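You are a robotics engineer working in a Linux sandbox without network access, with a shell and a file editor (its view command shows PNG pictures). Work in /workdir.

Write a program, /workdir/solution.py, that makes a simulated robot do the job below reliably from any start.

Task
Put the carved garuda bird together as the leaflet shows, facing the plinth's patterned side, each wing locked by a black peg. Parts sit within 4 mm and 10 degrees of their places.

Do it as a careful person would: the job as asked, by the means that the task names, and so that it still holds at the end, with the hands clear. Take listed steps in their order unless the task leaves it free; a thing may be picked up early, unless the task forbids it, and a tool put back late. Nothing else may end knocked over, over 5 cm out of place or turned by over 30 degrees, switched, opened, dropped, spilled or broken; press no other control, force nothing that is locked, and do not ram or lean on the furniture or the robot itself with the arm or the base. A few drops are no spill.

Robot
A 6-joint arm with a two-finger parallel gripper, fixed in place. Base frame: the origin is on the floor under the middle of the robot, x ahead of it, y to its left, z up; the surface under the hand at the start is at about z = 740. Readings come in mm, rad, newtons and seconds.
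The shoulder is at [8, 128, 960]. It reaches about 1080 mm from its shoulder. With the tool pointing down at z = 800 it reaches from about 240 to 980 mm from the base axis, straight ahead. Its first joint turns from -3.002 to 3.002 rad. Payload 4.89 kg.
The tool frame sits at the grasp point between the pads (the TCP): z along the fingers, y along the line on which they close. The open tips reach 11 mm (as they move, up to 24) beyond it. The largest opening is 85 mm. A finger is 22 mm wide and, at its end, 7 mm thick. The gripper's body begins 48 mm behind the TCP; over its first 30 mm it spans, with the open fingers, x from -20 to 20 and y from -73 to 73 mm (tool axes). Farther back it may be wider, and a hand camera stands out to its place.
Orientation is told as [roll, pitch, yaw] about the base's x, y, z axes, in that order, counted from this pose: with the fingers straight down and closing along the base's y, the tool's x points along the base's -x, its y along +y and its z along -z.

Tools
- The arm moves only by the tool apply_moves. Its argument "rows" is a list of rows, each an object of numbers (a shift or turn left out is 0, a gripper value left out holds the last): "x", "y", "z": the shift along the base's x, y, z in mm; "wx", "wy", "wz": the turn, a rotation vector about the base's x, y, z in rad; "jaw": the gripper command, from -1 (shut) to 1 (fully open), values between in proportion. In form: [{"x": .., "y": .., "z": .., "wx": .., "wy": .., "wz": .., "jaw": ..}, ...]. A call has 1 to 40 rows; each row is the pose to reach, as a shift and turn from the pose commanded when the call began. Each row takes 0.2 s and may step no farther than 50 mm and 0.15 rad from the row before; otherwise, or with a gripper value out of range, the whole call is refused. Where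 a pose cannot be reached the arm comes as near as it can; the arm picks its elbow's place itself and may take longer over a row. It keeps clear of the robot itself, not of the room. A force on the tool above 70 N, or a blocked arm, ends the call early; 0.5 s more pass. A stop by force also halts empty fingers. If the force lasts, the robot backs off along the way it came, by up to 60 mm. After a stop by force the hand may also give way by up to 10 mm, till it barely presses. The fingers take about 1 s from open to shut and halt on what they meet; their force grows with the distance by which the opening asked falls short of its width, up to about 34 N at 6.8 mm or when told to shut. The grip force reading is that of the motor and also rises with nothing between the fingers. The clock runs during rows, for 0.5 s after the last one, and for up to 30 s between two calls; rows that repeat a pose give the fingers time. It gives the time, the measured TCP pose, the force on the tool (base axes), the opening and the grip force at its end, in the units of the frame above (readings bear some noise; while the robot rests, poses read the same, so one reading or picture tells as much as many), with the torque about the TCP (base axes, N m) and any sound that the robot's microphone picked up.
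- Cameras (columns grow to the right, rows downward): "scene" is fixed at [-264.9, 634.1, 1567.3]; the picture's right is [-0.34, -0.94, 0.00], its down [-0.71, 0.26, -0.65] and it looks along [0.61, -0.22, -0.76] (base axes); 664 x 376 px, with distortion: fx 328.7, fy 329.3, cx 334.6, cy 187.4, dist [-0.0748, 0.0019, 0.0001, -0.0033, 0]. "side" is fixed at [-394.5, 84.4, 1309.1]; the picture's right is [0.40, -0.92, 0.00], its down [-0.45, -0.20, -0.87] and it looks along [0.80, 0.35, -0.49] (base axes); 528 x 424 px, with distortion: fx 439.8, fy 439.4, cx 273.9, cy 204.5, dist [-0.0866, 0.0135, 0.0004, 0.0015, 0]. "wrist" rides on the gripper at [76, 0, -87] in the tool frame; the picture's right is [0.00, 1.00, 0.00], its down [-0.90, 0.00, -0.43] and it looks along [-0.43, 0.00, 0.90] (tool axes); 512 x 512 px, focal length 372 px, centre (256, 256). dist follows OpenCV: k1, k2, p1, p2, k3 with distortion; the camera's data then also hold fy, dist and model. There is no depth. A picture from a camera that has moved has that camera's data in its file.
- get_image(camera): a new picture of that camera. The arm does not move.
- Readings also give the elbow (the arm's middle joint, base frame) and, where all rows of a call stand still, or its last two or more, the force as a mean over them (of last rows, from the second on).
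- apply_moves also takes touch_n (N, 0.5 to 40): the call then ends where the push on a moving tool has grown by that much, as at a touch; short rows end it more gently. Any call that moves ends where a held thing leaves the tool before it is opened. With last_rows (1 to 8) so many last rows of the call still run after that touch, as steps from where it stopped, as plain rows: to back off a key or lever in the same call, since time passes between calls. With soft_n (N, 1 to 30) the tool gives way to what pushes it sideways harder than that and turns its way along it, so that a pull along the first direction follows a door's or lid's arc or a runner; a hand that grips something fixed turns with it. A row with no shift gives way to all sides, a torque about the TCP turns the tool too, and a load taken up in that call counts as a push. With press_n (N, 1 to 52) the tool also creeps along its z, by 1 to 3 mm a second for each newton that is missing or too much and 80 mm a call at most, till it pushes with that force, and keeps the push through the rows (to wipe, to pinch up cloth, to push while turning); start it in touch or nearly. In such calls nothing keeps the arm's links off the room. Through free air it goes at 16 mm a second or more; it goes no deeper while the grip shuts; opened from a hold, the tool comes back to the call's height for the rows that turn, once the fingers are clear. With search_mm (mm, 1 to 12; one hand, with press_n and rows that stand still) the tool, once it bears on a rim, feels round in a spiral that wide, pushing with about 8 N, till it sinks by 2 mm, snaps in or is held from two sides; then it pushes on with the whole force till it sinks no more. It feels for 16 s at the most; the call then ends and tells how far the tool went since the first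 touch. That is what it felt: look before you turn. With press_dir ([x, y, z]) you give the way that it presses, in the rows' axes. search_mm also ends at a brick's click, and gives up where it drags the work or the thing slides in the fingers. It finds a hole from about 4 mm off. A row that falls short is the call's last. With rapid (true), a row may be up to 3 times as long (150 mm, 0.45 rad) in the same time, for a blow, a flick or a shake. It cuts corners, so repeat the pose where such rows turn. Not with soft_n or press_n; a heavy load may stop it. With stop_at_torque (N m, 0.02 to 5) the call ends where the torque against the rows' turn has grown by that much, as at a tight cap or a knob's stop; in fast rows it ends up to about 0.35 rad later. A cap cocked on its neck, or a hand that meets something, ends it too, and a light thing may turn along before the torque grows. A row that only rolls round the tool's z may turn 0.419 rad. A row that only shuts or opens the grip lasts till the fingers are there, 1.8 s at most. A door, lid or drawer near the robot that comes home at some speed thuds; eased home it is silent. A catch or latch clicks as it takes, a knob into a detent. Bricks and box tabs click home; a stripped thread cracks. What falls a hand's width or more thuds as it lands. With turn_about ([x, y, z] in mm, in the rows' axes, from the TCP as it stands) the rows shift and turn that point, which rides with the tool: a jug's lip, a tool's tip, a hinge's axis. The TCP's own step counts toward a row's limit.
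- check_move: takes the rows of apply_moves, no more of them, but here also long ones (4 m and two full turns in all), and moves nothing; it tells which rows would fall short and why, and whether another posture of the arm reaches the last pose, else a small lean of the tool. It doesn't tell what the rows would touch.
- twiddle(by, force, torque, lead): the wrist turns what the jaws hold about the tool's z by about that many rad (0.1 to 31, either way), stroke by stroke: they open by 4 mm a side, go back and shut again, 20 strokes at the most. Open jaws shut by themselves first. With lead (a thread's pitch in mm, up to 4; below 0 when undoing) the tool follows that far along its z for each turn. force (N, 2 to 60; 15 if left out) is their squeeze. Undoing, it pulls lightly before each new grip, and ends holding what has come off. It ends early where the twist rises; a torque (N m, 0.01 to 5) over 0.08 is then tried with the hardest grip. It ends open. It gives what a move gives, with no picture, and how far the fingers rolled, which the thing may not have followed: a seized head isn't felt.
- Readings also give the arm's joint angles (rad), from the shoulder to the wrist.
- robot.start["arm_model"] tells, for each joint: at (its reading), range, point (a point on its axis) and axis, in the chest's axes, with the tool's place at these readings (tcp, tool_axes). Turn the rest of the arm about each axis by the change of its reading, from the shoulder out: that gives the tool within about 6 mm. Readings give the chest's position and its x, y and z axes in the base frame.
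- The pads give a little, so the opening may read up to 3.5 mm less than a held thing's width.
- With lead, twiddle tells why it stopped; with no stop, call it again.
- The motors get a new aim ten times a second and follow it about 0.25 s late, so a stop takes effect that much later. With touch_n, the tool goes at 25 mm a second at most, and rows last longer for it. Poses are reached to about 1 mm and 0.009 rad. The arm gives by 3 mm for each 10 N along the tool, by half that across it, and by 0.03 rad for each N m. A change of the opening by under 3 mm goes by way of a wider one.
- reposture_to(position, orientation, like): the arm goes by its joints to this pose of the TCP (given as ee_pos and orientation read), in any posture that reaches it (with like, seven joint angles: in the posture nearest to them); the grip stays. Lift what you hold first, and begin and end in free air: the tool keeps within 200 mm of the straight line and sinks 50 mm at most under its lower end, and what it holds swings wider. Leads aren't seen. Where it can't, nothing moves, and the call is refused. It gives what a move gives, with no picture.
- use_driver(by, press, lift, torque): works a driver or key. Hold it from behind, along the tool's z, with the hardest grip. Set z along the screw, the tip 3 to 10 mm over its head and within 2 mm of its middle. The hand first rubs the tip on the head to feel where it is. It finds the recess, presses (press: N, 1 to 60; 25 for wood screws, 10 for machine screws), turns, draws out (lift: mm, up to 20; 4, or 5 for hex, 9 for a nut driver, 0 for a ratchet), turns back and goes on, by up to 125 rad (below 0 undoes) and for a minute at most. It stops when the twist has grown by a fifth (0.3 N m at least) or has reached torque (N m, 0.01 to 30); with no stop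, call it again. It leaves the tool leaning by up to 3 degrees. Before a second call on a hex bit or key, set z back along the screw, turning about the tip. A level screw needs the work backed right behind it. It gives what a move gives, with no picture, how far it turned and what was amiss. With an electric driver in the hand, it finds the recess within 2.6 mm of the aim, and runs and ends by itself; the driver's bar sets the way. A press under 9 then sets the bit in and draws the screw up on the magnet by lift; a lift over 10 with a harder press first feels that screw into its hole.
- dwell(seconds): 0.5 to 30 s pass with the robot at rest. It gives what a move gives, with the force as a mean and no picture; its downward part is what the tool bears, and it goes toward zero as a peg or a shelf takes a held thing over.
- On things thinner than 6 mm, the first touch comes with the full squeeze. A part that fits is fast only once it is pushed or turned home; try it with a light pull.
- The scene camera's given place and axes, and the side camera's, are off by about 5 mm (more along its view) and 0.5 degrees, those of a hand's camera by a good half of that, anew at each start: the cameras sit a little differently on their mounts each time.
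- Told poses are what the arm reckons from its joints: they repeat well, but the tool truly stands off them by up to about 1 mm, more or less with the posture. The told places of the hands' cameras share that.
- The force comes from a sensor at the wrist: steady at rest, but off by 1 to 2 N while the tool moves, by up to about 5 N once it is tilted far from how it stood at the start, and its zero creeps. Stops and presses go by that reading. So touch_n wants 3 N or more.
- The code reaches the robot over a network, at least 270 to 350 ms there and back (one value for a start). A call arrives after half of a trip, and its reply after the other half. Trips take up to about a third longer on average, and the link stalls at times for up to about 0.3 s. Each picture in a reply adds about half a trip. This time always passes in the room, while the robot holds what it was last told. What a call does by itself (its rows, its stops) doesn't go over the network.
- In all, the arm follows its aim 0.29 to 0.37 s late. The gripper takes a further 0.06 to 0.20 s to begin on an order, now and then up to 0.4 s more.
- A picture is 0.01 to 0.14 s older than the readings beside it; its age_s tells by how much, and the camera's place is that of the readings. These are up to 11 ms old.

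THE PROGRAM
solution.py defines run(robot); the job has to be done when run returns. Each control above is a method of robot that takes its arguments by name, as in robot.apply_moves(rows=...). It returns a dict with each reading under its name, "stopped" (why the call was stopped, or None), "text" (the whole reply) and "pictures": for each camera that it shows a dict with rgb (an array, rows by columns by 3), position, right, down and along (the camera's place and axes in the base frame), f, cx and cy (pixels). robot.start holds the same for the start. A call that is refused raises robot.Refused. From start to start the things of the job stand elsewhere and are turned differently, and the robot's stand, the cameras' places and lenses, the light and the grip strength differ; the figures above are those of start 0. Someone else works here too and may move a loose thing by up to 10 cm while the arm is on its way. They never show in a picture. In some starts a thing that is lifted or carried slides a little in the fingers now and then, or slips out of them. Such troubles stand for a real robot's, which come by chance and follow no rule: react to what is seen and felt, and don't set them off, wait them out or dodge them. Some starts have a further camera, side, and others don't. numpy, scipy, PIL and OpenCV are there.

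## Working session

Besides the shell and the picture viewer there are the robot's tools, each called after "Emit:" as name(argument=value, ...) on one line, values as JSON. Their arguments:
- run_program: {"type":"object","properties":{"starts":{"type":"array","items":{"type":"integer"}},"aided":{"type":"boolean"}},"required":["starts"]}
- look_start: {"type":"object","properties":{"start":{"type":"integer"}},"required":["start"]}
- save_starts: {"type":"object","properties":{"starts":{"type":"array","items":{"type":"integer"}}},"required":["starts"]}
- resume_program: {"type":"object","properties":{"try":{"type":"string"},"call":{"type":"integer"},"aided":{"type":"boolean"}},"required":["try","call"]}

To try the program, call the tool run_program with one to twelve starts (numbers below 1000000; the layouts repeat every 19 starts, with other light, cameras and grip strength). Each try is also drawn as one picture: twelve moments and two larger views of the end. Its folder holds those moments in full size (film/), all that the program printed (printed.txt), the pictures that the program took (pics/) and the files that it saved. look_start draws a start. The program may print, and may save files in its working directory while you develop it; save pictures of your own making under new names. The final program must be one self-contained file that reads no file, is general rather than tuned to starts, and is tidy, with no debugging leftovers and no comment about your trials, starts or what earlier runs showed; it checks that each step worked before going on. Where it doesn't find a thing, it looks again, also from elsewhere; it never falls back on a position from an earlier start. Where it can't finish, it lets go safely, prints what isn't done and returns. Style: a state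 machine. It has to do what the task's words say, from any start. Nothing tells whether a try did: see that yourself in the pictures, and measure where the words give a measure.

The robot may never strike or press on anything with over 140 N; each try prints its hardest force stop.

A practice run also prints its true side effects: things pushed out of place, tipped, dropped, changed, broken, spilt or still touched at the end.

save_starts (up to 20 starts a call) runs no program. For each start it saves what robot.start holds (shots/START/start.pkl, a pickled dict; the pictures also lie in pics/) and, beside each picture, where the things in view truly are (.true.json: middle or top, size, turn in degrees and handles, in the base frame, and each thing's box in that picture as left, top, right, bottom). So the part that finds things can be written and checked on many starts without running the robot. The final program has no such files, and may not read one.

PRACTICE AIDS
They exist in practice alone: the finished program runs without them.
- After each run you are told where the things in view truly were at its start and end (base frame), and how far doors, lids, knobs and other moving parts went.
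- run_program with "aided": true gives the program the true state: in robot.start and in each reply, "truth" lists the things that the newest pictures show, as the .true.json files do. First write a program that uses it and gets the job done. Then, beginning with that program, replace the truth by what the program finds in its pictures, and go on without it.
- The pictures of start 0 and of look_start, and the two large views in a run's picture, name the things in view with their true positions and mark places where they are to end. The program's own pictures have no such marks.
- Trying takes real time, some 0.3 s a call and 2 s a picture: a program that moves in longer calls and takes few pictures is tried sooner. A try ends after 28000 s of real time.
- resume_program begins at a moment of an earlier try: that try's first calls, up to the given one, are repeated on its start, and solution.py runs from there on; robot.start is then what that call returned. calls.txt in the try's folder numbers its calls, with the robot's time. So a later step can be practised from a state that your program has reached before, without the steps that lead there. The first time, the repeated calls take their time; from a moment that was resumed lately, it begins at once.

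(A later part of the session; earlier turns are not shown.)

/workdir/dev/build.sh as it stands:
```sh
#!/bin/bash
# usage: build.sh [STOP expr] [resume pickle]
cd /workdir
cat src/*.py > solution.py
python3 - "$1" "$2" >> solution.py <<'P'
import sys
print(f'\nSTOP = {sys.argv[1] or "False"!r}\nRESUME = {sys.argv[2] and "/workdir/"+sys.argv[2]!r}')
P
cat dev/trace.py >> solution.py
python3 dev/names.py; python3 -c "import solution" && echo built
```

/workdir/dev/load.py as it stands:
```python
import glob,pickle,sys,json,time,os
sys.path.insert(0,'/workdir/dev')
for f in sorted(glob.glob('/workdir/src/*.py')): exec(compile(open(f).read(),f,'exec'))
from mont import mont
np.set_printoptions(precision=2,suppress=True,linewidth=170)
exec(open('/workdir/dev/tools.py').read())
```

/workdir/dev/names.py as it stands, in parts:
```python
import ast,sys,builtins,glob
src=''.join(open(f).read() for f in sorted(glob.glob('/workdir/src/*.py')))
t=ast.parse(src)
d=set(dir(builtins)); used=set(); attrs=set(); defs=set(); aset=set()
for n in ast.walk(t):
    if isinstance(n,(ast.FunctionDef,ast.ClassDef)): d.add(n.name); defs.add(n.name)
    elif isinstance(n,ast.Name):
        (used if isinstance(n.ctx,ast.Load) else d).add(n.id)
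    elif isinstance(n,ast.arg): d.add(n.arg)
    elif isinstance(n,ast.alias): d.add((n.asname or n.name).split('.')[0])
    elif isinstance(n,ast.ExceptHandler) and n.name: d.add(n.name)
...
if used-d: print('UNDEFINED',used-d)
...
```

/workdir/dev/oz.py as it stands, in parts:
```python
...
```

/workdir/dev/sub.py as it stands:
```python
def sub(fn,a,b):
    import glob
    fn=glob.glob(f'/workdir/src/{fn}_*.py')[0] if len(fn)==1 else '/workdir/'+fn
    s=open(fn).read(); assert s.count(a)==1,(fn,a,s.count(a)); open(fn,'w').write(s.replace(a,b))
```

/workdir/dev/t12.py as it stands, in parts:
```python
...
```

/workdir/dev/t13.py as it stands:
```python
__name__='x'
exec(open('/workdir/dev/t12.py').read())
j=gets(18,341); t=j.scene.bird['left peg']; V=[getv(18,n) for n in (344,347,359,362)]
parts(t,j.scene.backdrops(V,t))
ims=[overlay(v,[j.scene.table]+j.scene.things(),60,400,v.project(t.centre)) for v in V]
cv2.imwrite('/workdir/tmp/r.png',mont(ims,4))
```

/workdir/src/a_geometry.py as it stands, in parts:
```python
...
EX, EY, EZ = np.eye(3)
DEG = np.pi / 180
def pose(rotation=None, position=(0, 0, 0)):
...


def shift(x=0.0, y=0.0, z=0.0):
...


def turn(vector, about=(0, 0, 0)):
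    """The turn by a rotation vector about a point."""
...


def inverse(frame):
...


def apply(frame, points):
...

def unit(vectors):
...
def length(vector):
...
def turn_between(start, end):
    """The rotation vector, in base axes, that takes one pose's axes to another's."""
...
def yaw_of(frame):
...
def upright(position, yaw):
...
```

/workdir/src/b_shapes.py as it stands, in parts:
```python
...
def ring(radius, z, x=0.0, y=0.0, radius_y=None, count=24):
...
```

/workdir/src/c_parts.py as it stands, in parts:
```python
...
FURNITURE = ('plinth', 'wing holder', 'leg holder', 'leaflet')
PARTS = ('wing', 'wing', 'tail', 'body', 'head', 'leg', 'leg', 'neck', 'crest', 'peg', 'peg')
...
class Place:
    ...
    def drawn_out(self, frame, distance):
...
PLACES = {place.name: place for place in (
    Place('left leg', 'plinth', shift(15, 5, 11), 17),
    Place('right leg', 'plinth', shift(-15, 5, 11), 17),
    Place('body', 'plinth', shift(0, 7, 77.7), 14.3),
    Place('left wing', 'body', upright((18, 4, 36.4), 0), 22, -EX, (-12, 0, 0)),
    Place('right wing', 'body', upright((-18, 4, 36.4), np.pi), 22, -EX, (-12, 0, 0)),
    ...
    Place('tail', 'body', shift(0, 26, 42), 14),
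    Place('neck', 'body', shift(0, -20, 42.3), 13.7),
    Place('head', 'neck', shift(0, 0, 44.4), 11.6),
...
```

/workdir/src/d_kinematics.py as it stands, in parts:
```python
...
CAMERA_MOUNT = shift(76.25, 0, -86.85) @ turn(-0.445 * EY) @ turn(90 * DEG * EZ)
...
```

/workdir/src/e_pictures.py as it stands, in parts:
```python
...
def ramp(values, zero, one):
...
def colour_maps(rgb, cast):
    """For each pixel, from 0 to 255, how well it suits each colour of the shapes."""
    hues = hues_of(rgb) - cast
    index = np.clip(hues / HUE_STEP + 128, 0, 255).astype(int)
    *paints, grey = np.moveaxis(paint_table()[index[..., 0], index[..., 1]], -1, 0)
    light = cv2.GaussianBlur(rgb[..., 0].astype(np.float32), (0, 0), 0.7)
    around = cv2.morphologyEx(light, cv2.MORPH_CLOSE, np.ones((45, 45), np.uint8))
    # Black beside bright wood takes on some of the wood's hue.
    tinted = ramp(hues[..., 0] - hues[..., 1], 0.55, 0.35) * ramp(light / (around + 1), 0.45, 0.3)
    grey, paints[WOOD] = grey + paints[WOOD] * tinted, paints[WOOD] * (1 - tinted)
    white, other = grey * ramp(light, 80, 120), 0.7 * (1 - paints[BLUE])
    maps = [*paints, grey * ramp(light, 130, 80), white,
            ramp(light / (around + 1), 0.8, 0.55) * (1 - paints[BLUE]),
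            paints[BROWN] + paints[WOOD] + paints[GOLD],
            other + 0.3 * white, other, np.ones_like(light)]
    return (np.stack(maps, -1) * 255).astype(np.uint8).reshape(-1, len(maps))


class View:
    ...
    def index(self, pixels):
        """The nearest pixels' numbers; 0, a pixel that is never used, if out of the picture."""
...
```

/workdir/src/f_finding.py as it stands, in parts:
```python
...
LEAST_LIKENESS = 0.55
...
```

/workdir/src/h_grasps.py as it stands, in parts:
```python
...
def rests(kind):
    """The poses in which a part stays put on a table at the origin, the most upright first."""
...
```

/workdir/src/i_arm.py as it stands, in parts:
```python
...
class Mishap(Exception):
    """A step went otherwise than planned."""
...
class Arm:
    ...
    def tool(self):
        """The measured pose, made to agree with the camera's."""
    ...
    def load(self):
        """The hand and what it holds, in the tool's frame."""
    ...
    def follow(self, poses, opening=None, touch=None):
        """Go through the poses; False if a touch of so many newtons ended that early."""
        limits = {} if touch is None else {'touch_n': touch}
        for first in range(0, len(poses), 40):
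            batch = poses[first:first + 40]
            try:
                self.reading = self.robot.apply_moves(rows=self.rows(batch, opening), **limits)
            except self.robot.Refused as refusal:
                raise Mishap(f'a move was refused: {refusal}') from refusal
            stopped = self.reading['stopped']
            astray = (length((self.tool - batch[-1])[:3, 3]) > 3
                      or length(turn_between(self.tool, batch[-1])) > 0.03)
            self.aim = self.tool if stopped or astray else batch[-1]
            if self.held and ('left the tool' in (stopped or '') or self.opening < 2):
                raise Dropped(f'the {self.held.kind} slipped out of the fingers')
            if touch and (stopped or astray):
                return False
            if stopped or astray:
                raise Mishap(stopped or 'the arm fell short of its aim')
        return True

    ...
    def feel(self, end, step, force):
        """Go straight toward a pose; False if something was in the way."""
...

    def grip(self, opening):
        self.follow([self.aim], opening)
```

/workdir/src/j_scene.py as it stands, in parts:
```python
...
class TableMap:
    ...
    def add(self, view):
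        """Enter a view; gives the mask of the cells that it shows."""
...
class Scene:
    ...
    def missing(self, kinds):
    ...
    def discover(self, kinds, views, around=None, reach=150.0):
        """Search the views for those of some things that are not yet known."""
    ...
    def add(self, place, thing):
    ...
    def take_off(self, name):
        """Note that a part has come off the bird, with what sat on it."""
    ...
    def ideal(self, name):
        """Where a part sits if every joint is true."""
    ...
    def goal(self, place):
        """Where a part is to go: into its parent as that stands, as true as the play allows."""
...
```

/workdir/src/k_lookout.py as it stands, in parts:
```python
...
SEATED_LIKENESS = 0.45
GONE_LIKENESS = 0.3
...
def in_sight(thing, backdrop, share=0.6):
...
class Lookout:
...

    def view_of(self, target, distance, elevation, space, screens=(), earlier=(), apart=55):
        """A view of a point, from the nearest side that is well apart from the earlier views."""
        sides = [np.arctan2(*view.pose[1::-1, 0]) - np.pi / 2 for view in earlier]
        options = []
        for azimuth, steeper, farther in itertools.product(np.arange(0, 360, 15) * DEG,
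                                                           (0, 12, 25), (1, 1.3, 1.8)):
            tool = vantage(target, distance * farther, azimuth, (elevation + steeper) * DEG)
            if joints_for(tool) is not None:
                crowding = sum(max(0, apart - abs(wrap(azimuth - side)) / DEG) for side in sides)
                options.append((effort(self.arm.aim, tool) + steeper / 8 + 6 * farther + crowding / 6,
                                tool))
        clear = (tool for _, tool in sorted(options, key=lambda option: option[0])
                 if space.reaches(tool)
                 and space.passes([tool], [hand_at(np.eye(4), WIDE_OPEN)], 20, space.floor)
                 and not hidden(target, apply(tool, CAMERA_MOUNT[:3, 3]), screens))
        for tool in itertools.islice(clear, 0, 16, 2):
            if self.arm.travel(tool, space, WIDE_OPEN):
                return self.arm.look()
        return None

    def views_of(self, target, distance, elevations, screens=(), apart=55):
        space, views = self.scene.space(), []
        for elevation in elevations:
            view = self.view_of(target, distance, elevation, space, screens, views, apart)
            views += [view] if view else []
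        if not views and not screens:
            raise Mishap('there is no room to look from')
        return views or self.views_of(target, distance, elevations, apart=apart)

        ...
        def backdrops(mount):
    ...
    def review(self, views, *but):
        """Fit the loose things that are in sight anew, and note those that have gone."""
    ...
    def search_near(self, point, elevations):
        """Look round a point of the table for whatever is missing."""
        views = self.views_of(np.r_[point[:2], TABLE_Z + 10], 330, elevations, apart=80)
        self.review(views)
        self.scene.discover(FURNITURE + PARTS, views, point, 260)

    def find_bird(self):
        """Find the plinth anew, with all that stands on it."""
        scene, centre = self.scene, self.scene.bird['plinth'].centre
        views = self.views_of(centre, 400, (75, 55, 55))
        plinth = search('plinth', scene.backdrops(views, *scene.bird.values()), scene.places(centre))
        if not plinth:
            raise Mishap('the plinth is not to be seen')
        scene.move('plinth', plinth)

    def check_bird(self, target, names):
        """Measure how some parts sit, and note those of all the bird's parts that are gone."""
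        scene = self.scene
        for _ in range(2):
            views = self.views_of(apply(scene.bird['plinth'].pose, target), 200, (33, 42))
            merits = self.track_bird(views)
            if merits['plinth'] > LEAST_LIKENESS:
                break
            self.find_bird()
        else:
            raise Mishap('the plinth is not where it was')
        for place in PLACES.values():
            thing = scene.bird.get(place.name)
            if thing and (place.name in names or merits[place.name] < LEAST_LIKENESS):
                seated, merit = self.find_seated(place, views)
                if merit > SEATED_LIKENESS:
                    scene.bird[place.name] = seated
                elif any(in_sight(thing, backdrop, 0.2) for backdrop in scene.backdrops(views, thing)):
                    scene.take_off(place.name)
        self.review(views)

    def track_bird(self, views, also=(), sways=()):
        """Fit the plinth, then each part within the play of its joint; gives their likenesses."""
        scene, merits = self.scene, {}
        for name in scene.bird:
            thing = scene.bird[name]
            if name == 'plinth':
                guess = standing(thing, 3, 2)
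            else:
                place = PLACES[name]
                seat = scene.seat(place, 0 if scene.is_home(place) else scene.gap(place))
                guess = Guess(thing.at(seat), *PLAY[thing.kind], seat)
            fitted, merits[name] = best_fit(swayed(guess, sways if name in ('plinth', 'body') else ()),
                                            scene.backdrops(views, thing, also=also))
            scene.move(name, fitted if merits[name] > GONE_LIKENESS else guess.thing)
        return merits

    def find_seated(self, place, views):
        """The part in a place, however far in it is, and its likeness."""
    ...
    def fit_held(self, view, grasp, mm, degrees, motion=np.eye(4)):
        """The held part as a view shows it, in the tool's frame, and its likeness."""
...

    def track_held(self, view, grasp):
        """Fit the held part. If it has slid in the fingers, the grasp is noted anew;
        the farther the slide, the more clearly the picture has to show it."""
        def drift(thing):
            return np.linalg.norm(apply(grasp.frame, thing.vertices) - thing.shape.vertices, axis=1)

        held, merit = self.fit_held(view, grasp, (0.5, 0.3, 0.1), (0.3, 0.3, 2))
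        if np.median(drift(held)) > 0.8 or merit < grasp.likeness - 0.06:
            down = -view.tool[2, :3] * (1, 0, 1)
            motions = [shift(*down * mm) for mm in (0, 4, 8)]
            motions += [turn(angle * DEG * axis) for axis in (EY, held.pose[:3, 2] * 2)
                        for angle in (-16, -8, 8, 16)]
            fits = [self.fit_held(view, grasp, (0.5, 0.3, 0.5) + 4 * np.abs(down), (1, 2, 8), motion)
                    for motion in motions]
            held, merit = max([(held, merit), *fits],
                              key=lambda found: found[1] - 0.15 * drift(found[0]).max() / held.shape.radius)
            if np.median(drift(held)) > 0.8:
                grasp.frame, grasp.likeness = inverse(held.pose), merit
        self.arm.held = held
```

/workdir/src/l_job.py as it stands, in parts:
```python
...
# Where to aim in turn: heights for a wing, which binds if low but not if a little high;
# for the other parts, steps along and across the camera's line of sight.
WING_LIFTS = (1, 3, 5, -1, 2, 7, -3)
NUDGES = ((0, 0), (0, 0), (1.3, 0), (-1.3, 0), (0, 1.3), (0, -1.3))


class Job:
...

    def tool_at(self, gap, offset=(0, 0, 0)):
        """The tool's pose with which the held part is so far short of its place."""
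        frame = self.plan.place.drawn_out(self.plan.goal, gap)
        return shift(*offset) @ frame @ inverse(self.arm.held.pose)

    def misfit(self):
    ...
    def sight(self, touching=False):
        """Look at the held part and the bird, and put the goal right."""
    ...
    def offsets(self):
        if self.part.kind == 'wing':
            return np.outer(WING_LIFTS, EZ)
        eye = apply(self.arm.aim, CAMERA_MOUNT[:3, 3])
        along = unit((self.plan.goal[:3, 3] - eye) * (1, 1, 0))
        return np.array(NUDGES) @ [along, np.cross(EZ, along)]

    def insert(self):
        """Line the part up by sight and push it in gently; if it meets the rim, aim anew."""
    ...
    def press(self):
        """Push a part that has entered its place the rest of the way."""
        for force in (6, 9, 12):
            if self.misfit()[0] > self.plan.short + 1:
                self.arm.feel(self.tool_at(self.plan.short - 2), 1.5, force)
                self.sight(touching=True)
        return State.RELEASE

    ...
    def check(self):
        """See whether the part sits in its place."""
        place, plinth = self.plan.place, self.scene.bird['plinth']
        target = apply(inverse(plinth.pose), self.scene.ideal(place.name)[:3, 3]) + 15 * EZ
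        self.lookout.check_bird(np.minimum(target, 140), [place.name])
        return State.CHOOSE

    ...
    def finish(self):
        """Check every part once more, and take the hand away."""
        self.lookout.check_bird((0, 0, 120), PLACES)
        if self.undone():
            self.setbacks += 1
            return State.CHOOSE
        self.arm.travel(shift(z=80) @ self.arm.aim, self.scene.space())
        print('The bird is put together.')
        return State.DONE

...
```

View /workdir/tmp/r.png

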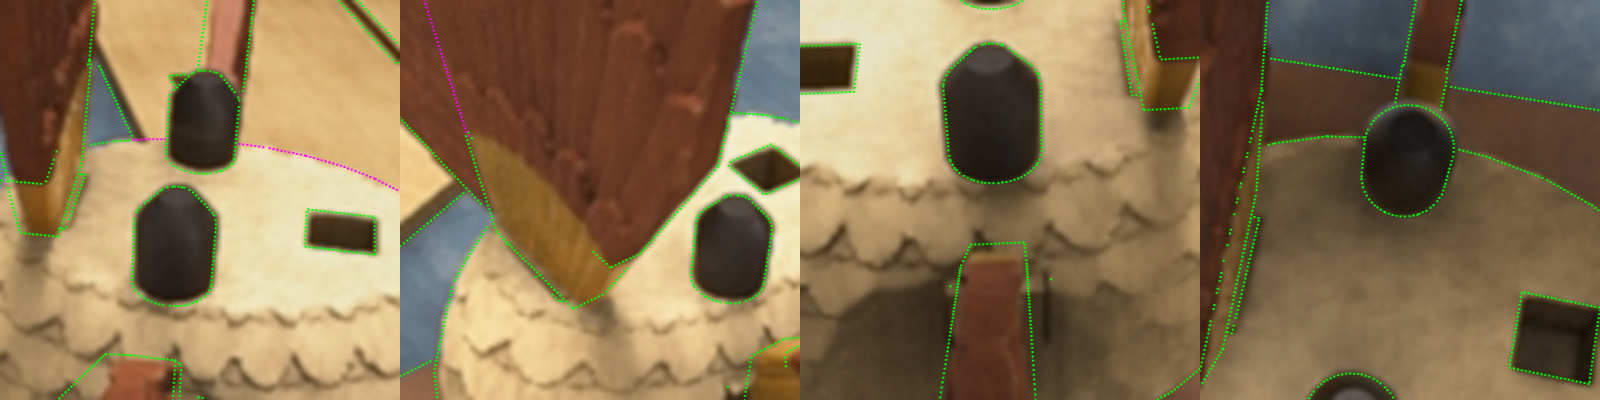

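```bash
cd /workdir && python3 - <<'E'
import sys; sys.path.insert(0,'dev')
from sub import sub
sub('e','''    # Black beside bright wood takes on some of the wood's hue.
    tinted = ramp(hues[..., 0] - hues[..., 1], 0.55, 0.35) * ramp(light / (around + 1), 0.45, 0.3)
    grey, paints[WOOD] = grey + paints[WOOD] * tinted, paints[WOOD] * (1 - tinted)
''','''    # Black beside wood takes on some of its hue, and wood in full light looks nearly white.
    warmth = hues[..., 0] - hues[..., 1]
    tinted = paints[WOOD] * ramp(warmth, 0.62, 0.42) * ramp(light / (around + 1), 0.5, 0.35)
    paints[WOOD] = paints[WOOD] - tinted + grey * ramp(light, 210, 235) * ramp(warmth, 0.03, 0.12)
    grey = grey + tinted
''')
sub('k','''    def view_of(self, target, distance, elevation, space, screens=(), earlier=(), apart=55):
        """A view of a point, from the nearest side that is well apart from the earlier views."""
        sides = [np.arctan2(*view.pose[1::-1, 0]) - np.pi / 2 for view in earlier]
''','''    def view_of(self, target, distance, elevation, space, screens=(), sides=(), apart=55):
        """A view of a point, from the nearest side that is well apart from some other sides."""
''')
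sub('k','''    def views_of(self, target, distance, elevations, screens=(), apart=55):
        space, views = self.scene.space(), []
        for elevation in elevations:
            view = self.view_of(target, distance, elevation, space, screens, views, apart)
''','''    def views_of(self, target, distance, elevations, screens=(), shunned=(), apart=55):
        space, views = self.scene.space(), []
        for elevation in elevations:
            sides = [*shunned, *[np.arctan2(*view.pose[1::-1, 0]) - np.pi / 2 for view in views]]
            view = self.view_of(target, distance, elevation, space, screens, sides, apart)
''')
sub('k','''elevations, apart=apart)''','''elevations, (), shunned, apart)''')
s=open('src/k_lookout.py').read(); i=s.index('    def check_bird'); k=s.index('    def track_bird')
s=s[:i]+'''    def check_bird(self, target, fresh=None):
        """Measure how a freshly fitted part sits, and note which of the others have gone."""
        scene = self.scene
        for _ in range(2):
            frame = scene.bird['plinth'].pose
            screens = [thing for name, thing in scene.bird.items()
                       if thing.kind in ('wing', 'tail') and name != fresh]
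            views = self.views_of(apply(frame, target), 200, (33, 42), screens,
                                  yaw_of(frame) + np.array([0, np.pi]))
            merits = self.track_bird(views)
            if merits['plinth'] > LEAST_LIKENESS:
                break
            self.find_bird()
        else:
            raise Mishap('the plinth is not where it was')
        for name, place in PLACES.items():
            thing = scene.bird.get(name)
            if not thing or (name != fresh and merits[name] > GONE_LIKENESS):
                continue
            if any(in_sight(thing, backdrop, 0.2) for backdrop in scene.backdrops(views, thing)):
                scene.bird[name], merit = self.find_seated(place, views)
                if merit < SEATED_LIKENESS:
                    scene.take_off(name)
        self.review(views)

'''+s[k:]
open('src/k_lookout.py','w').write(s)
sub('k','''        self.review(views)
        self.scene.discover(FURNITURE + PARTS, views, point, 260)
''','''        self.review(views)
        self.find_fitted(views)
        self.scene.discover(FURNITURE + PARTS, views, point, 260)

    def find_fitted(self, views):
        """See whether parts that are missing sit in their places after all."""
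        scene = self.scene
        for name, place in PLACES.items():
            if name not in scene.bird and place.parent in scene.bird and place.kind in scene.missing(PARTS):
                seated, merit = self.find_seated(place, views)
                if merit > LEAST_LIKENESS:
                    scene.add(place, seated)
''')
sub('l',"np.minimum(target, 140), [place.name])","np.minimum(target, 160), place.name)")
sub('l',"""self.scene.ideal(place.name)[:3, 3]) + 15 * EZ""","""self.scene.ideal(place.name)[:3, 3]) + (place.depth + 8) * EZ""")
sub('l',"(0, 0, 120), PLACES)","(0, 0, 140))")
E
python3 dev/t13.py 2>/dev/null; python3 - <<'E'
exec(open('/workdir/dev/load.py').read())
for k in set(PARTS): print(k,[np.round(r[2,:3],2).tolist() for r in rests(k)])
E
```

```text
  col 6 302 0.58 [[43.0, 34.0, 24.0], [52.0, 42.0, 31.0], [64.80000000000001, 56.0, 47.0]] [  0.  66.  35.   1.   0.   1. 148.   2. 252. 102. 178. 178. 255.]
  edges 29 0.68 1.74
  edges 0 nan nan
  col 6 281 0.83 [[36.0, 30.0, 24.0], [44.0, 37.0, 29.0], [54.0, 44.0, 36.0]] [  0.  11.  26.   1.   0.   0. 213.   2. 254.  38. 178. 178. 255.]
  edges 39 1.0 0.44
  col 6 240 0.8 [[29.0, 25.0, 18.0], [34.0, 28.0, 22.0], [40.0, 34.0, 28.0]] [  0.  28.  19.   1.   0.   0. 204.   1. 245.  47. 178. 178. 255.]
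  edges 33 0.95 0.81
peg [[0.0, 0.0, 1.0], [-0.38, 0.92, 0.11], [0.38, 0.92, 0.11], [-0.92, 0.38, 0.11], [0.92, 0.38, 0.11], [-0.92, -0.38, 0.11], [-0.38, -0.92, 0.11], [0.38, -0.92, 0.11], [0.92, -0.38, 0.11], [0.0, -0.0, -1.0]]
tail [[0.0, 0.0, 1.0], [-0.9, 0.0, 0.44], [0.9, 0.0, 0.44], [0.0, 1.0, -0.01], [0.0, -1.0, -0.01], [-0.79, 0.0, -0.61], [0.79, 0.0, -0.61]]
crest [[0.0, 0.0, 1.0], [-0.89, 0.0, 0.46], [0.89, 0.0, 0.46], [-0.0, -1.0, -0.01], [-0.0, 1.0, -0.01], [-0.83, 0.0, -0.56], [0.83, 0.0, -0.56]]
wing [[-0.02, 0.0, 1.0], [-0.76, 0.0, 0.65], [-0.03, -1.0, 0.0], [-0.03, 1.0, 0.0], [0.55, 0.0, -0.83]]
body [[0.0, 0.0, 1.0], [1.0, 0.0, 0.0], [-1.0, 0.0, 0.0], [0.0, -0.0, -1.0]]
neck [[0.0, 0.0, 1.0], [0.79, -0.6, -0.13], [-0.6, -0.79, -0.13], [0.6, 0.79, -0.13], [-0.79, 0.6, -0.13], [0.98, 0.13, -0.13], [-0.13, 0.98, -0.13], [0.13, -0.98, -0.13], [-0.98, -0.13, -0.13], [0.0, -0.0, -1.0]]
head [[0.0, 0.0, 1.0], [0.91, 0.35, 0.21], [-0.91, 0.35, 0.21], [0.09, -0.99, 0.14], [0.85, 0.02, -0.52], [-0.85, 0.02, -0.52], [0.0, -0.0, -1.0]]
leg [[0.0, 0.0, 1.0], [0.0, 0.65, 0.76], [0.99, -0.1, 0.08], [-0.99, -0.1, 0.08], [0.38, -0.92, -0.07], [-0.38, -0.92, -0.07], [0.79, 0.58, -0.19], [-0.79, 0.58, -0.19], [0.26, 0.92, -0.28]]
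```

```bash
cd /workdir && python3 - <<'E'
import sys; sys.path.insert(0,'dev')
from sub import sub
sub('h','ring(0.05, -1','ring(0.12, -1')
E
dev/build.sh "job.setbacks>3" runs/018_start1/s/0341_CHECK.pkl
```

```text
built
```

Emit:
resume_program(try="018_start1", call=341, aided=true)

```text
start 1: the program ran to its end; ended at 823 s after 102 calls; force stops 0; side effects: none; picture: runs/019_start1/film.png
truly, at the start (base frame, mm): bird plinth middle [512.0, 446.0, 754.0], turned -9.0 degrees; carved bird body middle [328.0, 321.0, 768.0], turned 6.0 degrees; bird leg middle [228.0, 375.0, 780.0], turned 68.0 degrees; carved wing middle [755.0, 419.0, 793.0], turned -169.0 degrees; black locking peg middle [64.0, 456.0, 746.0], turned -82.0 degrees; bird leg middle [206.0, 637.0, 780.0], turned -106.0 degrees; carved wing middle [870.0, 344.0, 793.0], turned 11.0 degrees; black locking peg middle [163.0, 352.0, 746.0], turned -61.0 degrees; fan-shaped tail middle [724.0, 312.0, 807.0], turned 11.0 degrees; bird neck middle [116.0, 612.0, 768.0], turned 126.0 degrees; beaked bird head middle [452.0, 279.0, 756.0], turned 85.0 degrees; red crest middle [334.0, 447.0, 773.0], turned -6.0 degrees; wing holder middle [803.0, 377.0, 753.0], turned 11.0 degrees
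truly, at the end (base frame, mm): bird plinth middle [517.0, 445.0, 754.0], turned -10.0 degrees; carved bird body middle [519.0, 453.0, 846.0], turned -10.0 degrees; bird leg middle [533.0, 443.0, 791.0], turned -9.0 degrees; carved wing middle [592.0, 445.0, 885.0], turned -10.0 degrees; black locking peg middle [502.0, 460.0, 865.0], turned 1.0 degrees; bird leg middle [503.0, 448.0, 792.0], turned -8.0 degrees; carved wing middle [448.0, 469.0, 885.0], turned 171.0 degrees; black locking peg middle [538.0, 454.0, 865.0], turned -156.0 degrees; fan-shaped tail middle [524.0, 479.0, 915.0], turned -8.0 degrees; bird neck middle [516.0, 434.0, 889.0], turned 171.0 degrees; beaked bird head middle [452.0, 279.0, 756.0], turned 85.0 degrees; red crest middle [334.0, 447.0, 773.0], turned -6.0 degrees; bird leaflet middle [544.0, 704.0, 873.0], turned -11.0 degrees; wing holder middle [803.0, 377.0, 753.0], turned 11.0 degrees; leg holder middle [264.0, 498.0, 751.0], turned -6.0 degrees
END APPROACH undone ['neck', 'head', 'crest'] clock 822.4 cpu 25 real 167 MB 197
```

```bash
cd /workdir && dev/lg 019 0 900 "SEATED|^[A-Z_]+:|sight|lean|Error" | cut -c1-220 | tail -60
```

```text
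 SEATED tail like 0.84 gap 0.92 beside 0.08 ang 0.7 tail [524.8 478.7 915.7] yaw -11.3 tilt 0.5 | err [-0.2 0.7 0.7] tyaw -10 ttilt 0
 neck w20 open 44/36 lift 25 cost 0.2 short 0 tcp [ 0. 0. 52.42] z [ 0. 0. -1.] y [1. 0. 0.] lean 0/0
 sight 1.1s out 25.4 gap 39.1 tipoff [-0.08 -0.47 39.06] ang 0.4 inhand [ 0.07 -0.04 -0.07] [0.19 0.06 0.31]
 sight 1.1s out 5.4 gap 19.1 tipoff [ 0.13 -0.59 19.08] ang 7.3 inhand [ 0. 0. -0.] [0. 0. 0.]
 sight 0.5s out -1.4 gap 12.3 tipoff [-0.22 0.18 12.35] ang 0.3 inhand [ 0. 0. -0.] [0. 0. 0.]
 sight 0.6s out 5.7 gap 19.4 tipoff [ 0.97 0.13 19.42] ang 1.1 inhand [-0.06 0.01 -0. ] [ 0.04 0.02 -0.63]
 sight 0.5s out -1.5 gap 12.2 tipoff [-0.07 -0.1 12.24] ang 0.5 inhand [-0.06 0.01 -0. ] [ 0.04 0.02 -0.63]
 sight 0.5s out 5.9 gap 19.6 tipoff [-0.21 -1.31 19.64] ang 0.3 inhand [-0.07 0.04 -0. ] [ 0.04 0.02 -0.57]
 sight 0.5s out 0.0 gap 13.7 tipoff [-0.37 -1.21 13.72] ang 0.3 inhand [-0.07 0.04 -0. ] [ 0.04 0.02 -0.57]
 sight 0.6s out 5.8 gap 19.5 tipoff [ 0.96 1.27 19.52] ang 0.3 inhand [ 0. -0.03 -0. ] [ 0.04 0.02 -0.74]
 sight 0.5s out -1.7 gap 12.0 tipoff [-0.01 0.56 12.04] ang 0.3 inhand [ 0. -0.03 -0. ] [ 0.04 0.02 -0.74]
 sight 0.6s out 6.2 gap 19.9 tipoff [ 1.17 0.59 19.93] ang 0.4 inhand [-0.03 -0. -0. ] [ 0.03 0.01 -0.61]
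 sight 0.6s out 0.0 gap 13.7 tipoff [ 1.76 0.01 13.73] ang 0.4 inhand [-0.03 -0. -0. ] [ 0.03 0.01 -0.61]
 sight 0.5s out 6.2 gap 19.9 tipoff [-1.12 0.13 19.95] ang 0.5 inhand [-0.07 0.02 -0.01] [ 0.04 0.03 -0.49]
 sight 0.5s out -1.5 gap 12.2 tipoff [-0.35 0.09 12.18] ang 0.6 inhand [-0.07 0.02 -0.01] [ 0.04 0.03 -0.49]
INSERT: the neck does not go in
 neck w20 open 44/36 lift 25 cost 0.2 short 0 tcp [ 0. 0. 52.42] z [ 0. 0. -1.] y [-0. -1. 0.] lean 0/0
 sight 0.6s out 24.9 gap 38.6 tipoff [ 0.48 0.79 38.59] ang 0.3 inhand [-0.1 -0.01 -0. ] [ 0.02 -0.02 -0.01]
 sight 0.9s out 6.0 gap 19.7 tipoff [-0.39 0.42 19.73] ang 0.5 inhand [-0.01 -0.01 0. ] [-0.01 -0.01 -0. ]
 sight 0.6s out -12.4 gap 1.3 tipoff [ 0.1 -0.35 1.29] ang 0.4 inhand [-0.01 -0.01 0. ] [-0.01 -0.01 -0. ]
 sight 0.5s out -12.4 gap 1.3 tipoff [ 0.01 -0.41 1.3 ] ang 0.1 inhand [-0.01 -0.01 0. ] [-0.01 -0.01 -0. ]
 sight 0.5s out -12.6 gap 1.1 tipoff [ 0.03 -0.35 1.14] ang 0.2 inhand [-0.01 -0.01 0. ] [-0.01 -0.01 -0. ]
 sight 0.5s out -12.5 gap 1.2 tipoff [ 0.39 -0.3 1.17] ang 0.1 inhand [-0.01 -0.01 0. ] [-0.01 -0.01 -0. ]
RELEASE: the arm fell short of its aim
 SEATED neck like 0.81 gap 1.63 beside 0.06 ang 1.2 neck [516.4 434.1 889.8] yaw -8.7 tilt 0.6 | err [0.4 0.1 0.8] tyaw 171 ttilt 0
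```

```bash
cd /workdir && dev/lg 019 0 900 "^==|(locate|pick|fit_held 1\]).*neck" | awk '!/fit_held/ || c++%6==0' | head -40;  dev/lg 019 420 440 "move"; python3 dev/oz.py 19 400 -75 "neck" 348-357
```

```text
== CHECK tail #341 clock 0 cpu 0 real 0
== CHOOSE tail #347 clock 649.9 cpu 2 real 8
== LOCATE neck #347 clock 649.9 cpu 2 real 8
 like 0.84 [locate] neck [116. 613.2 768. ] yaw 126.0 tilt 0.0 | err [-0. 1.2 0. ] tyaw 126 ttilt 0
 like 0.84 [locate] neck [116. 613.2 768.1] yaw -144.7 tilt 0.0 | err [-0. 1.2 0.1] tyaw 126 ttilt 0
== APPROACH neck #356 clock 666.9 cpu 4 real 20
== PICK neck #358 clock 674.9 cpu 6 real 25
 best 0.81 [pick 1] neck [116.1 613.3 768. ] yaw 126.0 tilt 0.0 | err [0.1 1.3 0. ] tyaw 126 ttilt 0
 best 0.83 [fit_held 1] neck [115.6 613.5 768. ] yaw 126.1 tilt 0.0 | err [0.6 0.5 0. ] tyaw 126 ttilt 0
== CARRY neck #362 clock 680.6 cpu 6 real 30
== INSERT neck #365 clock 690.2 cpu 7 real 38
 best 0.71 [fit_held 1] neck [514.9 433.8 925.8] yaw 169.5 tilt 4.6 | err [-0.1 0.8 -1.2] tyaw 170 ttilt 0
 best 0.75 [fit_held 1] neck [514.8 433.5 926.9] yaw -158.8 tilt 0.3 | err [-0.2 0.5 -0.1] tyaw 170 ttilt 0
 best 0.65 [fit_held 1] neck [515. 434.7 904.6] yaw 169.2 tilt 6.6 | err [ 0. 1.7 -2.4] tyaw 170 ttilt 0
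 best 0.66 [fit_held 1] neck [514.9 433.9 906.9] yaw -159.7 tilt 0.4 | err [-0.1 0.9 -0.1] tyaw 170 ttilt 0
== RECOVER neck #396 clock 734.1 cpu 15 real 94
== CARRY neck #397 clock 736.0 cpu 15 real 95
== SET_DOWN neck #400 clock 744.8 cpu 15 real 101
 best 0.78 [fit_held 1] neck [116.8 613.9 792.5] yaw 126.6 tilt 0.5 | err [ 0.8 0.9 -0.5] tyaw 133 ttilt 0
== RELEASE neck #403 clock 751.0 cpu 15 real 106
== LOCATE neck #405 clock 755.5 cpu 15 real 108
 like 0.85 [locate] neck [115.8 613.4 768. ] yaw -137.6 tilt 0.0 | err [-0.2 0.4 0. ] tyaw 133 ttilt 0
 like 0.85 [locate] neck [115.8 613.4 768. ] yaw -137.7 tilt 0.0 | err [-0.2 0.4 0. ] tyaw 133 ttilt 0
== APPROACH neck #414 clock 766.9 cpu 17 real 117
== PICK neck #416 clock 776.4 cpu 19 real 123
 best 0.81 [pick 1] neck [115.5 613.4 768. ] yaw -137.7 tilt 0.0 | err [-0.5 0.4 0. ] tyaw 133 ttilt 0
== CARRY neck #420 clock 782.2 cpu 19 real 127
== INSERT neck #423 clock 791.7 cpu 19 real 135
 best 0.38 [fit_held 1] neck [516.3 433.9 901. ] yaw -99.7 tilt 0.5 | err [ 0.3 -0.1 -7. ] tyaw 171 ttilt 0
 best 0.70 [fit_held 1] neck [516.3 433.8 908.1] yaw -107.1 tilt 0.3 | err [ 0.3 -0.2 0.1] tyaw 171 ttilt 0
== PRESS neck #428 clock 799.9 cpu 22 real 146
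== RELEASE neck #434 clock 807.9 cpu 23 real 158
== RECOVER neck #436 clock 813.7 cpu 23 real 161
== CHECK neck #437 clock 815.9 cpu 23 real 162
== CHOOSE neck #443 clock 822.4 cpu 25 real 167
== APPROACH neck #443 clock 822.4 cpu 25 real 167
 #421 move 6 [ 0. 0. 25.] j9.0 tNone -> [115.7, 612.6, 817.3] F[-1.7, -0.1, -0.3] w18.5 
 #423 move 26 [ 400.8 -179.9 133.8] j9.0 tNone -> [516.6, 432.8, 951.2] F[-0.4, 0.1, 0.7] w18.5 
 #425 move 7 [ -0.4 0.6 -19.1] j9.0 t8 -> [516.3, 433.7, 932.2] F[-0.6, -0.1, 0.3] w18.5 
 #427 move 11 [ -0.2 -0.2 -21.9] j9.0 t5 -> [515.6, 433.4, 913.8] F[-1.0, -0.6, 1.4] w18.5 row 11: TOUCH
 #429 move 3 [ 0.3 -0.1 -3.3] j9.0 t6 -> [515.7, 433.4, 913.8] F[-1.0, 0.2, 1.7] w18.5 row 3: TOUCH
 #431 move 3 [ 0.4 -0.1 -3.3] j9.0 t9 -> [515.9, 433.4, 913.7] F[-1.5, -0.3, 7.3] w18.5 
 #433 move 3 [ 0.4 0. -3.1] j9.0 t12 -> [516.3, 433.5, 913.7] F[-2.3, -1.7, 13.5] w18.5 
 #435 move 1 [0. 0. 0.] j-0.2 tNone -> [516.2, 433.6, 913.9] F[-0.7, -0.2, 1.3] w36.0 
 #436 move 9 [-0. 0.1 45. ] j9.0 tNone -> [516.2, 433.4, 952.4] F[-1.3, -0.2, 0.6] w36.0 
 #437 move 6 [-0. 0. 30.] j9.0 t15 -> [516.4, 433.3, 982.5] F[-1.0, -0.3, 0.9] w36.0 
 #439 move 7 [-15.8 -55.9 -26. ] j1.0 tNone -> [500.9, 377.3, 956.9] F[-1.6, 0.4, 0.6] w85.0 
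```

View /workdir/tmp/r.png

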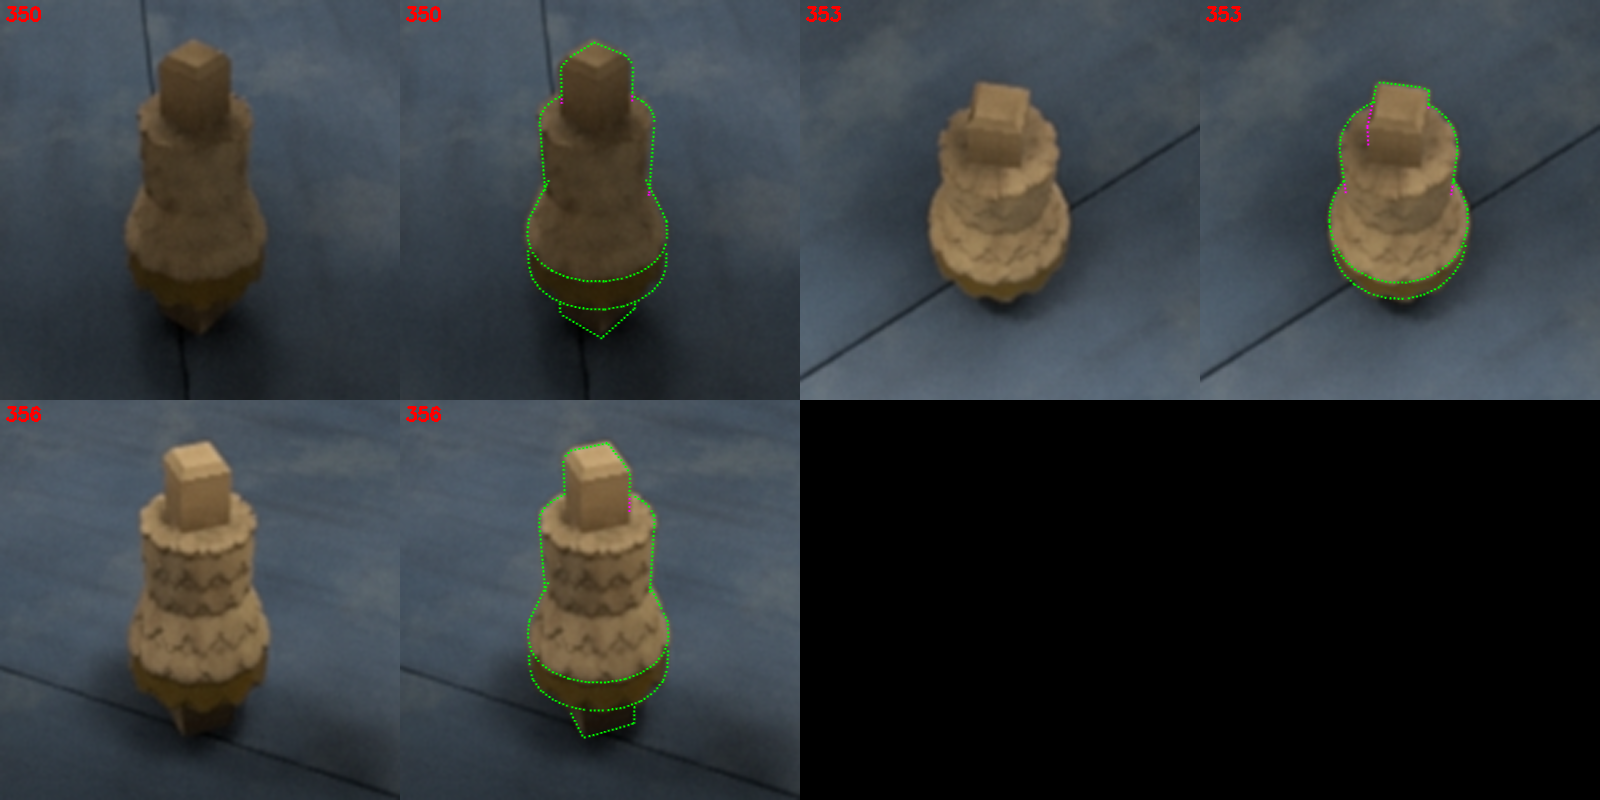

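```bash
cd /workdir && python3 - <<'E'
import sys; sys.path.insert(0,'dev')
from sub import sub
s=open('src/k_lookout.py').read()
i=s.index('    def track_held(')
s=s[:i]+'''    def track_held(self, view, grasp):
        """Fit the held part. If it has slid in the fingers, the grasp is noted anew;
        the more it would have turned, the more clearly the picture has to show that."""
        def drift(thing):
            return np.median(np.linalg.norm(apply(grasp.frame, thing.vertices) - thing.shape.vertices, axis=1))

        def doubt(thing):
            return 0.1 * np.sqrt(length(turn_between(inverse(grasp.frame), thing.pose)) / (15 * DEG))

        held, merit = self.fit_held(view, grasp, (0.5, 0.3, 0.1), 0.3)
        if drift(held) > 0.8 or merit < grasp.likeness - 0.06:
            down = -view.tool[2, :3] * (1, 0, 1)
            mm, slides = (0.5, 0.3, 0.5) + 4 * np.abs(down), [shift(*down * far) for far in (0, 4, 8)]
            twists = [turn(angle * DEG * axis) for axis in (EY, held.pose[:3, 2] * 1.5)
                      for angle in (-16, -8, 8, 16)]
            fits = [(held, merit + 0.02)]
            fits += [self.fit_held(view, grasp, mm, 0.3, motion) for motion in slides]
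            fits += [self.fit_held(view, grasp, mm, (1, 2, 8), motion) for motion in slides + twists]
            held, merit = max(fits, key=lambda found: found[1] - doubt(found[0]))
            if held is not fits[0][0]:
                grasp.frame, grasp.likeness = inverse(held.pose), merit
        self.arm.held = held
'''
open('src/k_lookout.py','w').write(s)
sub('c',"shift(0, -20, 42.3), 13.7)","shift(0, -20, 43.2), 12.8)")
sub('i','''            self.aim = self.tool if stopped or astray else batch[-1]
''','''            self.aim = self.tool if stopped or 'out of reach' in self.reading['text'] else batch[-1]
''')
sub('i','''    def grip(self, opening):
''','''    def grip(self, opening):
        """Move the fingers, after easing off any push by the arm."""
        if length((self.tool - self.aim)[:3, 3]) > 1.5:
            self.follow([self.tool], touch=20)
''')
sub('l','''self.arm.feel(self.tool_at(self.plan.short - 2), 1.5, force)''','''self.arm.feel(self.tool_at(self.plan.short - force / 3), 1.5, force)''')
sub('l','''# for the other parts, steps along and across the camera's line of sight.
WING_LIFTS = (1, 3, 5, -1, 2, 7, -3)
NUDGES = ((0, 0), (0, 0), (1.3, 0), (-1.3, 0), (0, 1.3), (0, -1.3))
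''','''# for the other parts, steps along and across the camera's line of sight, and twists.
WING_LIFTS = (1, 3, 5, -1, 2, 7, -3)
NUDGES = ((0, 0, 0), (0, 0, 0), (1.3, 0, 0), (-1.3, 0, 0), (0, 0, 6), (0, 0, -6),
          (0, 0, 12), (0, 0, -12), (0, 1.3, 0), (0, -1.3, 0))
TWISTING = ('leg', 'neck', 'head')
''')
sub('l','''    def tool_at(self, gap, offset=(0, 0, 0)):
        """The tool's pose with which the held part is so far short of its place."""
        frame = self.plan.place.drawn_out(self.plan.goal, gap)
        return shift(*offset) @ frame @ inverse(self.arm.held.pose)
''','''    def tool_at(self, gap, offset=np.eye(4)):
        """The tool's pose with which the held part is so far short of its place."""
        return self.plan.place.drawn_out(self.plan.goal, gap) @ offset @ inverse(self.arm.held.pose)
''')
sub('l','''        if self.part.kind == 'wing':
            return np.outer(WING_LIFTS, EZ)
        eye = apply(self.arm.aim, CAMERA_MOUNT[:3, 3])
        along = unit((self.plan.goal[:3, 3] - eye) * (1, 1, 0))
        return np.array(NUDGES) @ [along, np.cross(EZ, along)]
''','''        """The aims to try, in the goal's frame."""
        if self.part.kind == 'wing':
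            return [shift(z=lift) for lift in WING_LIFTS]
        along = -unit((inverse(self.plan.goal) @ self.arm.aim @ CAMERA_MOUNT)[:3, 3] * (1, 1, 0))
        return [upright(ahead * along + aside * np.cross(EZ, along), twist * DEG)
                for ahead, aside, twist in NUDGES if not twist or self.part.kind in TWISTING]
''')
E
dev/build.sh "job.setbacks>3" runs/019_start1/s/0443_CHOOSE.pkl
```

```text
built
```

Emit:
resume_program(try="019_start1", call=443, aided=true)

```text
start 1: the program ran to its end; ended at 1062 s after 137 calls; force stops 0; side effects: none; picture: runs/020_start1/film.png
truly, at the start (base frame, mm): bird plinth middle [512.0, 446.0, 754.0], turned -9.0 degrees; carved bird body middle [328.0, 321.0, 768.0], turned 6.0 degrees; bird leg middle [228.0, 375.0, 780.0], turned 68.0 degrees; carved wing middle [755.0, 419.0, 793.0], turned -169.0 degrees; black locking peg middle [64.0, 456.0, 746.0], turned -82.0 degrees; bird leg middle [206.0, 637.0, 780.0], turned -106.0 degrees; carved wing middle [870.0, 344.0, 793.0], turned 11.0 degrees; black locking peg middle [163.0, 352.0, 746.0], turned -61.0 degrees; fan-shaped tail middle [724.0, 312.0, 807.0], turned 11.0 degrees; bird neck middle [116.0, 612.0, 768.0], turned 126.0 degrees; beaked bird head middle [452.0, 279.0, 756.0], turned 85.0 degrees; red crest middle [334.0, 447.0, 773.0], turned -6.0 degrees; wing holder middle [803.0, 377.0, 753.0], turned 11.0 degrees
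truly, at the end (base frame, mm): bird plinth middle [517.0, 445.0, 754.0], turned -10.0 degrees; carved bird body middle [519.0, 453.0, 846.0], turned -9.0 degrees; bird leg middle [533.0, 443.0, 791.0], turned -9.0 degrees; carved wing middle [592.0, 445.0, 885.0], turned -9.0 degrees; black locking peg middle [502.0, 460.0, 865.0], turned 2.0 degrees; bird leg middle [503.0, 448.0, 791.0], turned -8.0 degrees; carved wing middle [448.0, 468.0, 885.0], turned 172.0 degrees; black locking peg middle [538.0, 454.0, 865.0], turned -155.0 degrees; fan-shaped tail middle [524.0, 479.0, 915.0], turned -8.0 degrees; bird neck middle [517.0, 433.0, 889.0], turned 171.0 degrees; beaked bird head middle [515.0, 424.0, 922.0], turned -10.0 degrees; red crest middle [517.0, 433.0, 949.0], turned 82.0 degrees; bird leaflet middle [544.0, 704.0, 873.0], turned -11.0 degrees; leg holder middle [264.0, 498.0, 751.0], turned -6.0 degrees; wing holder middle [803.0, 377.0, 753.0], turned 11.0 degrees
END DONE undone [] clock 1061.8 cpu 30 real 217 MB 230
```

```bash
cd /workdir && dev/lg 020 0 900 "SEATED|^[A-Z_]+:|sight|lean|Error" | cut -c1-220 | tail -60
```

```text
LOCATE: the head is not where it was
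 SEATED head like 0.00 gap 0.00 beside 0.00 ang 0.0 head [515.1 423.9 922.1] yaw -8.7 tilt 0.6 | err [ 8.1 99.9 166.1] tyaw 87 ttilt 0
 head w34 open 58/50 lift 25 cost 0.0 short 0 tcp [ 0. 0. 25.35] z [ 0. 0. -1.] y [1. 0. 0.] lean 0/0
 sight 1.5s out 25.6 gap 37.2 tipoff [-0.07 -1.57 37.25] ang 0.7 inhand [-0.07 -0.01 0.01] [0.01 0.02 0. ]
 sight 0.6s out 6.1 gap 17.7 tipoff [ 0.32 1.38 17.66] ang 0.1 inhand [-0.04 -0.01 0.01] [ 0.02 0.03 -0. ]
 sight 0.7s out -10.8 gap 0.8 tipoff [ 0.44 -0.19 0.83] ang 0.2 inhand [-0.04 -0.01 0.01] [ 0.02 0.03 -0. ]
 SEATED head like 0.81 gap 0.67 beside 0.08 ang 0.2 head [514.6 423.9 921.9] yaw -9.8 tilt 0.5 | err [-0.4 -0.1 -0.1] tyaw -10 ttilt 0
 SEATED crest like 0.00 gap 0.00 beside 0.00 ang 0.0 crest [516.4 433.6 949.5] yaw 80.2 tilt 0.5 | err [182.4 -13.4 176.5] tyaw -6 ttilt 0
 crest w7 open 31/23 lift 25 cost 0.2 short 0 tcp [ 0. 0. 43.63] z [ 0. 0. -1.] y [0. 1. 0.] lean 0/0
 sight 1.2s out 25.1 gap 36.1 tipoff [-0.63 -0.36 36.13] ang 0.3 inhand [ 0.33 -0.03 0.01] [ 0. -0.03 -0.01]
 sight 1.2s out 6.7 gap 17.7 tipoff [ 0.75 0.13 17.66] ang 2.7 inhand [-0. 0. -0.] [0. 0. 0.]
 sight 0.6s out -9.1 gap 1.9 tipoff [-0.15 0.27 1.9 ] ang 0.5 inhand [-0. 0. -0.] [0. 0. 0.]
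 sight 0.6s out -9.2 gap 1.8 tipoff [-0. 0.1 1.79] ang 0.4 inhand [-0. 0. -0.] [0. 0. 0.]
 sight 0.5s out -9.7 gap 1.3 tipoff [-0.08 0.22 1.33] ang 0.6 inhand [-0. 0. -0.] [0. 0. 0.]
 sight 0.6s out -9.7 gap 1.3 tipoff [ 0.26 -0.31 1.35] ang 1.0 inhand [-0. 0. -0.] [0. 0. 0.]
 SEATED crest like 0.72 gap 0.85 beside 0.05 ang 3.0 crest [517.3 434.3 950. ] yaw 81.5 tilt 1.6 | err [0.3 1.3 1. ] tyaw 82 ttilt 0
```

View /workdir/runs/020_start1/film.png

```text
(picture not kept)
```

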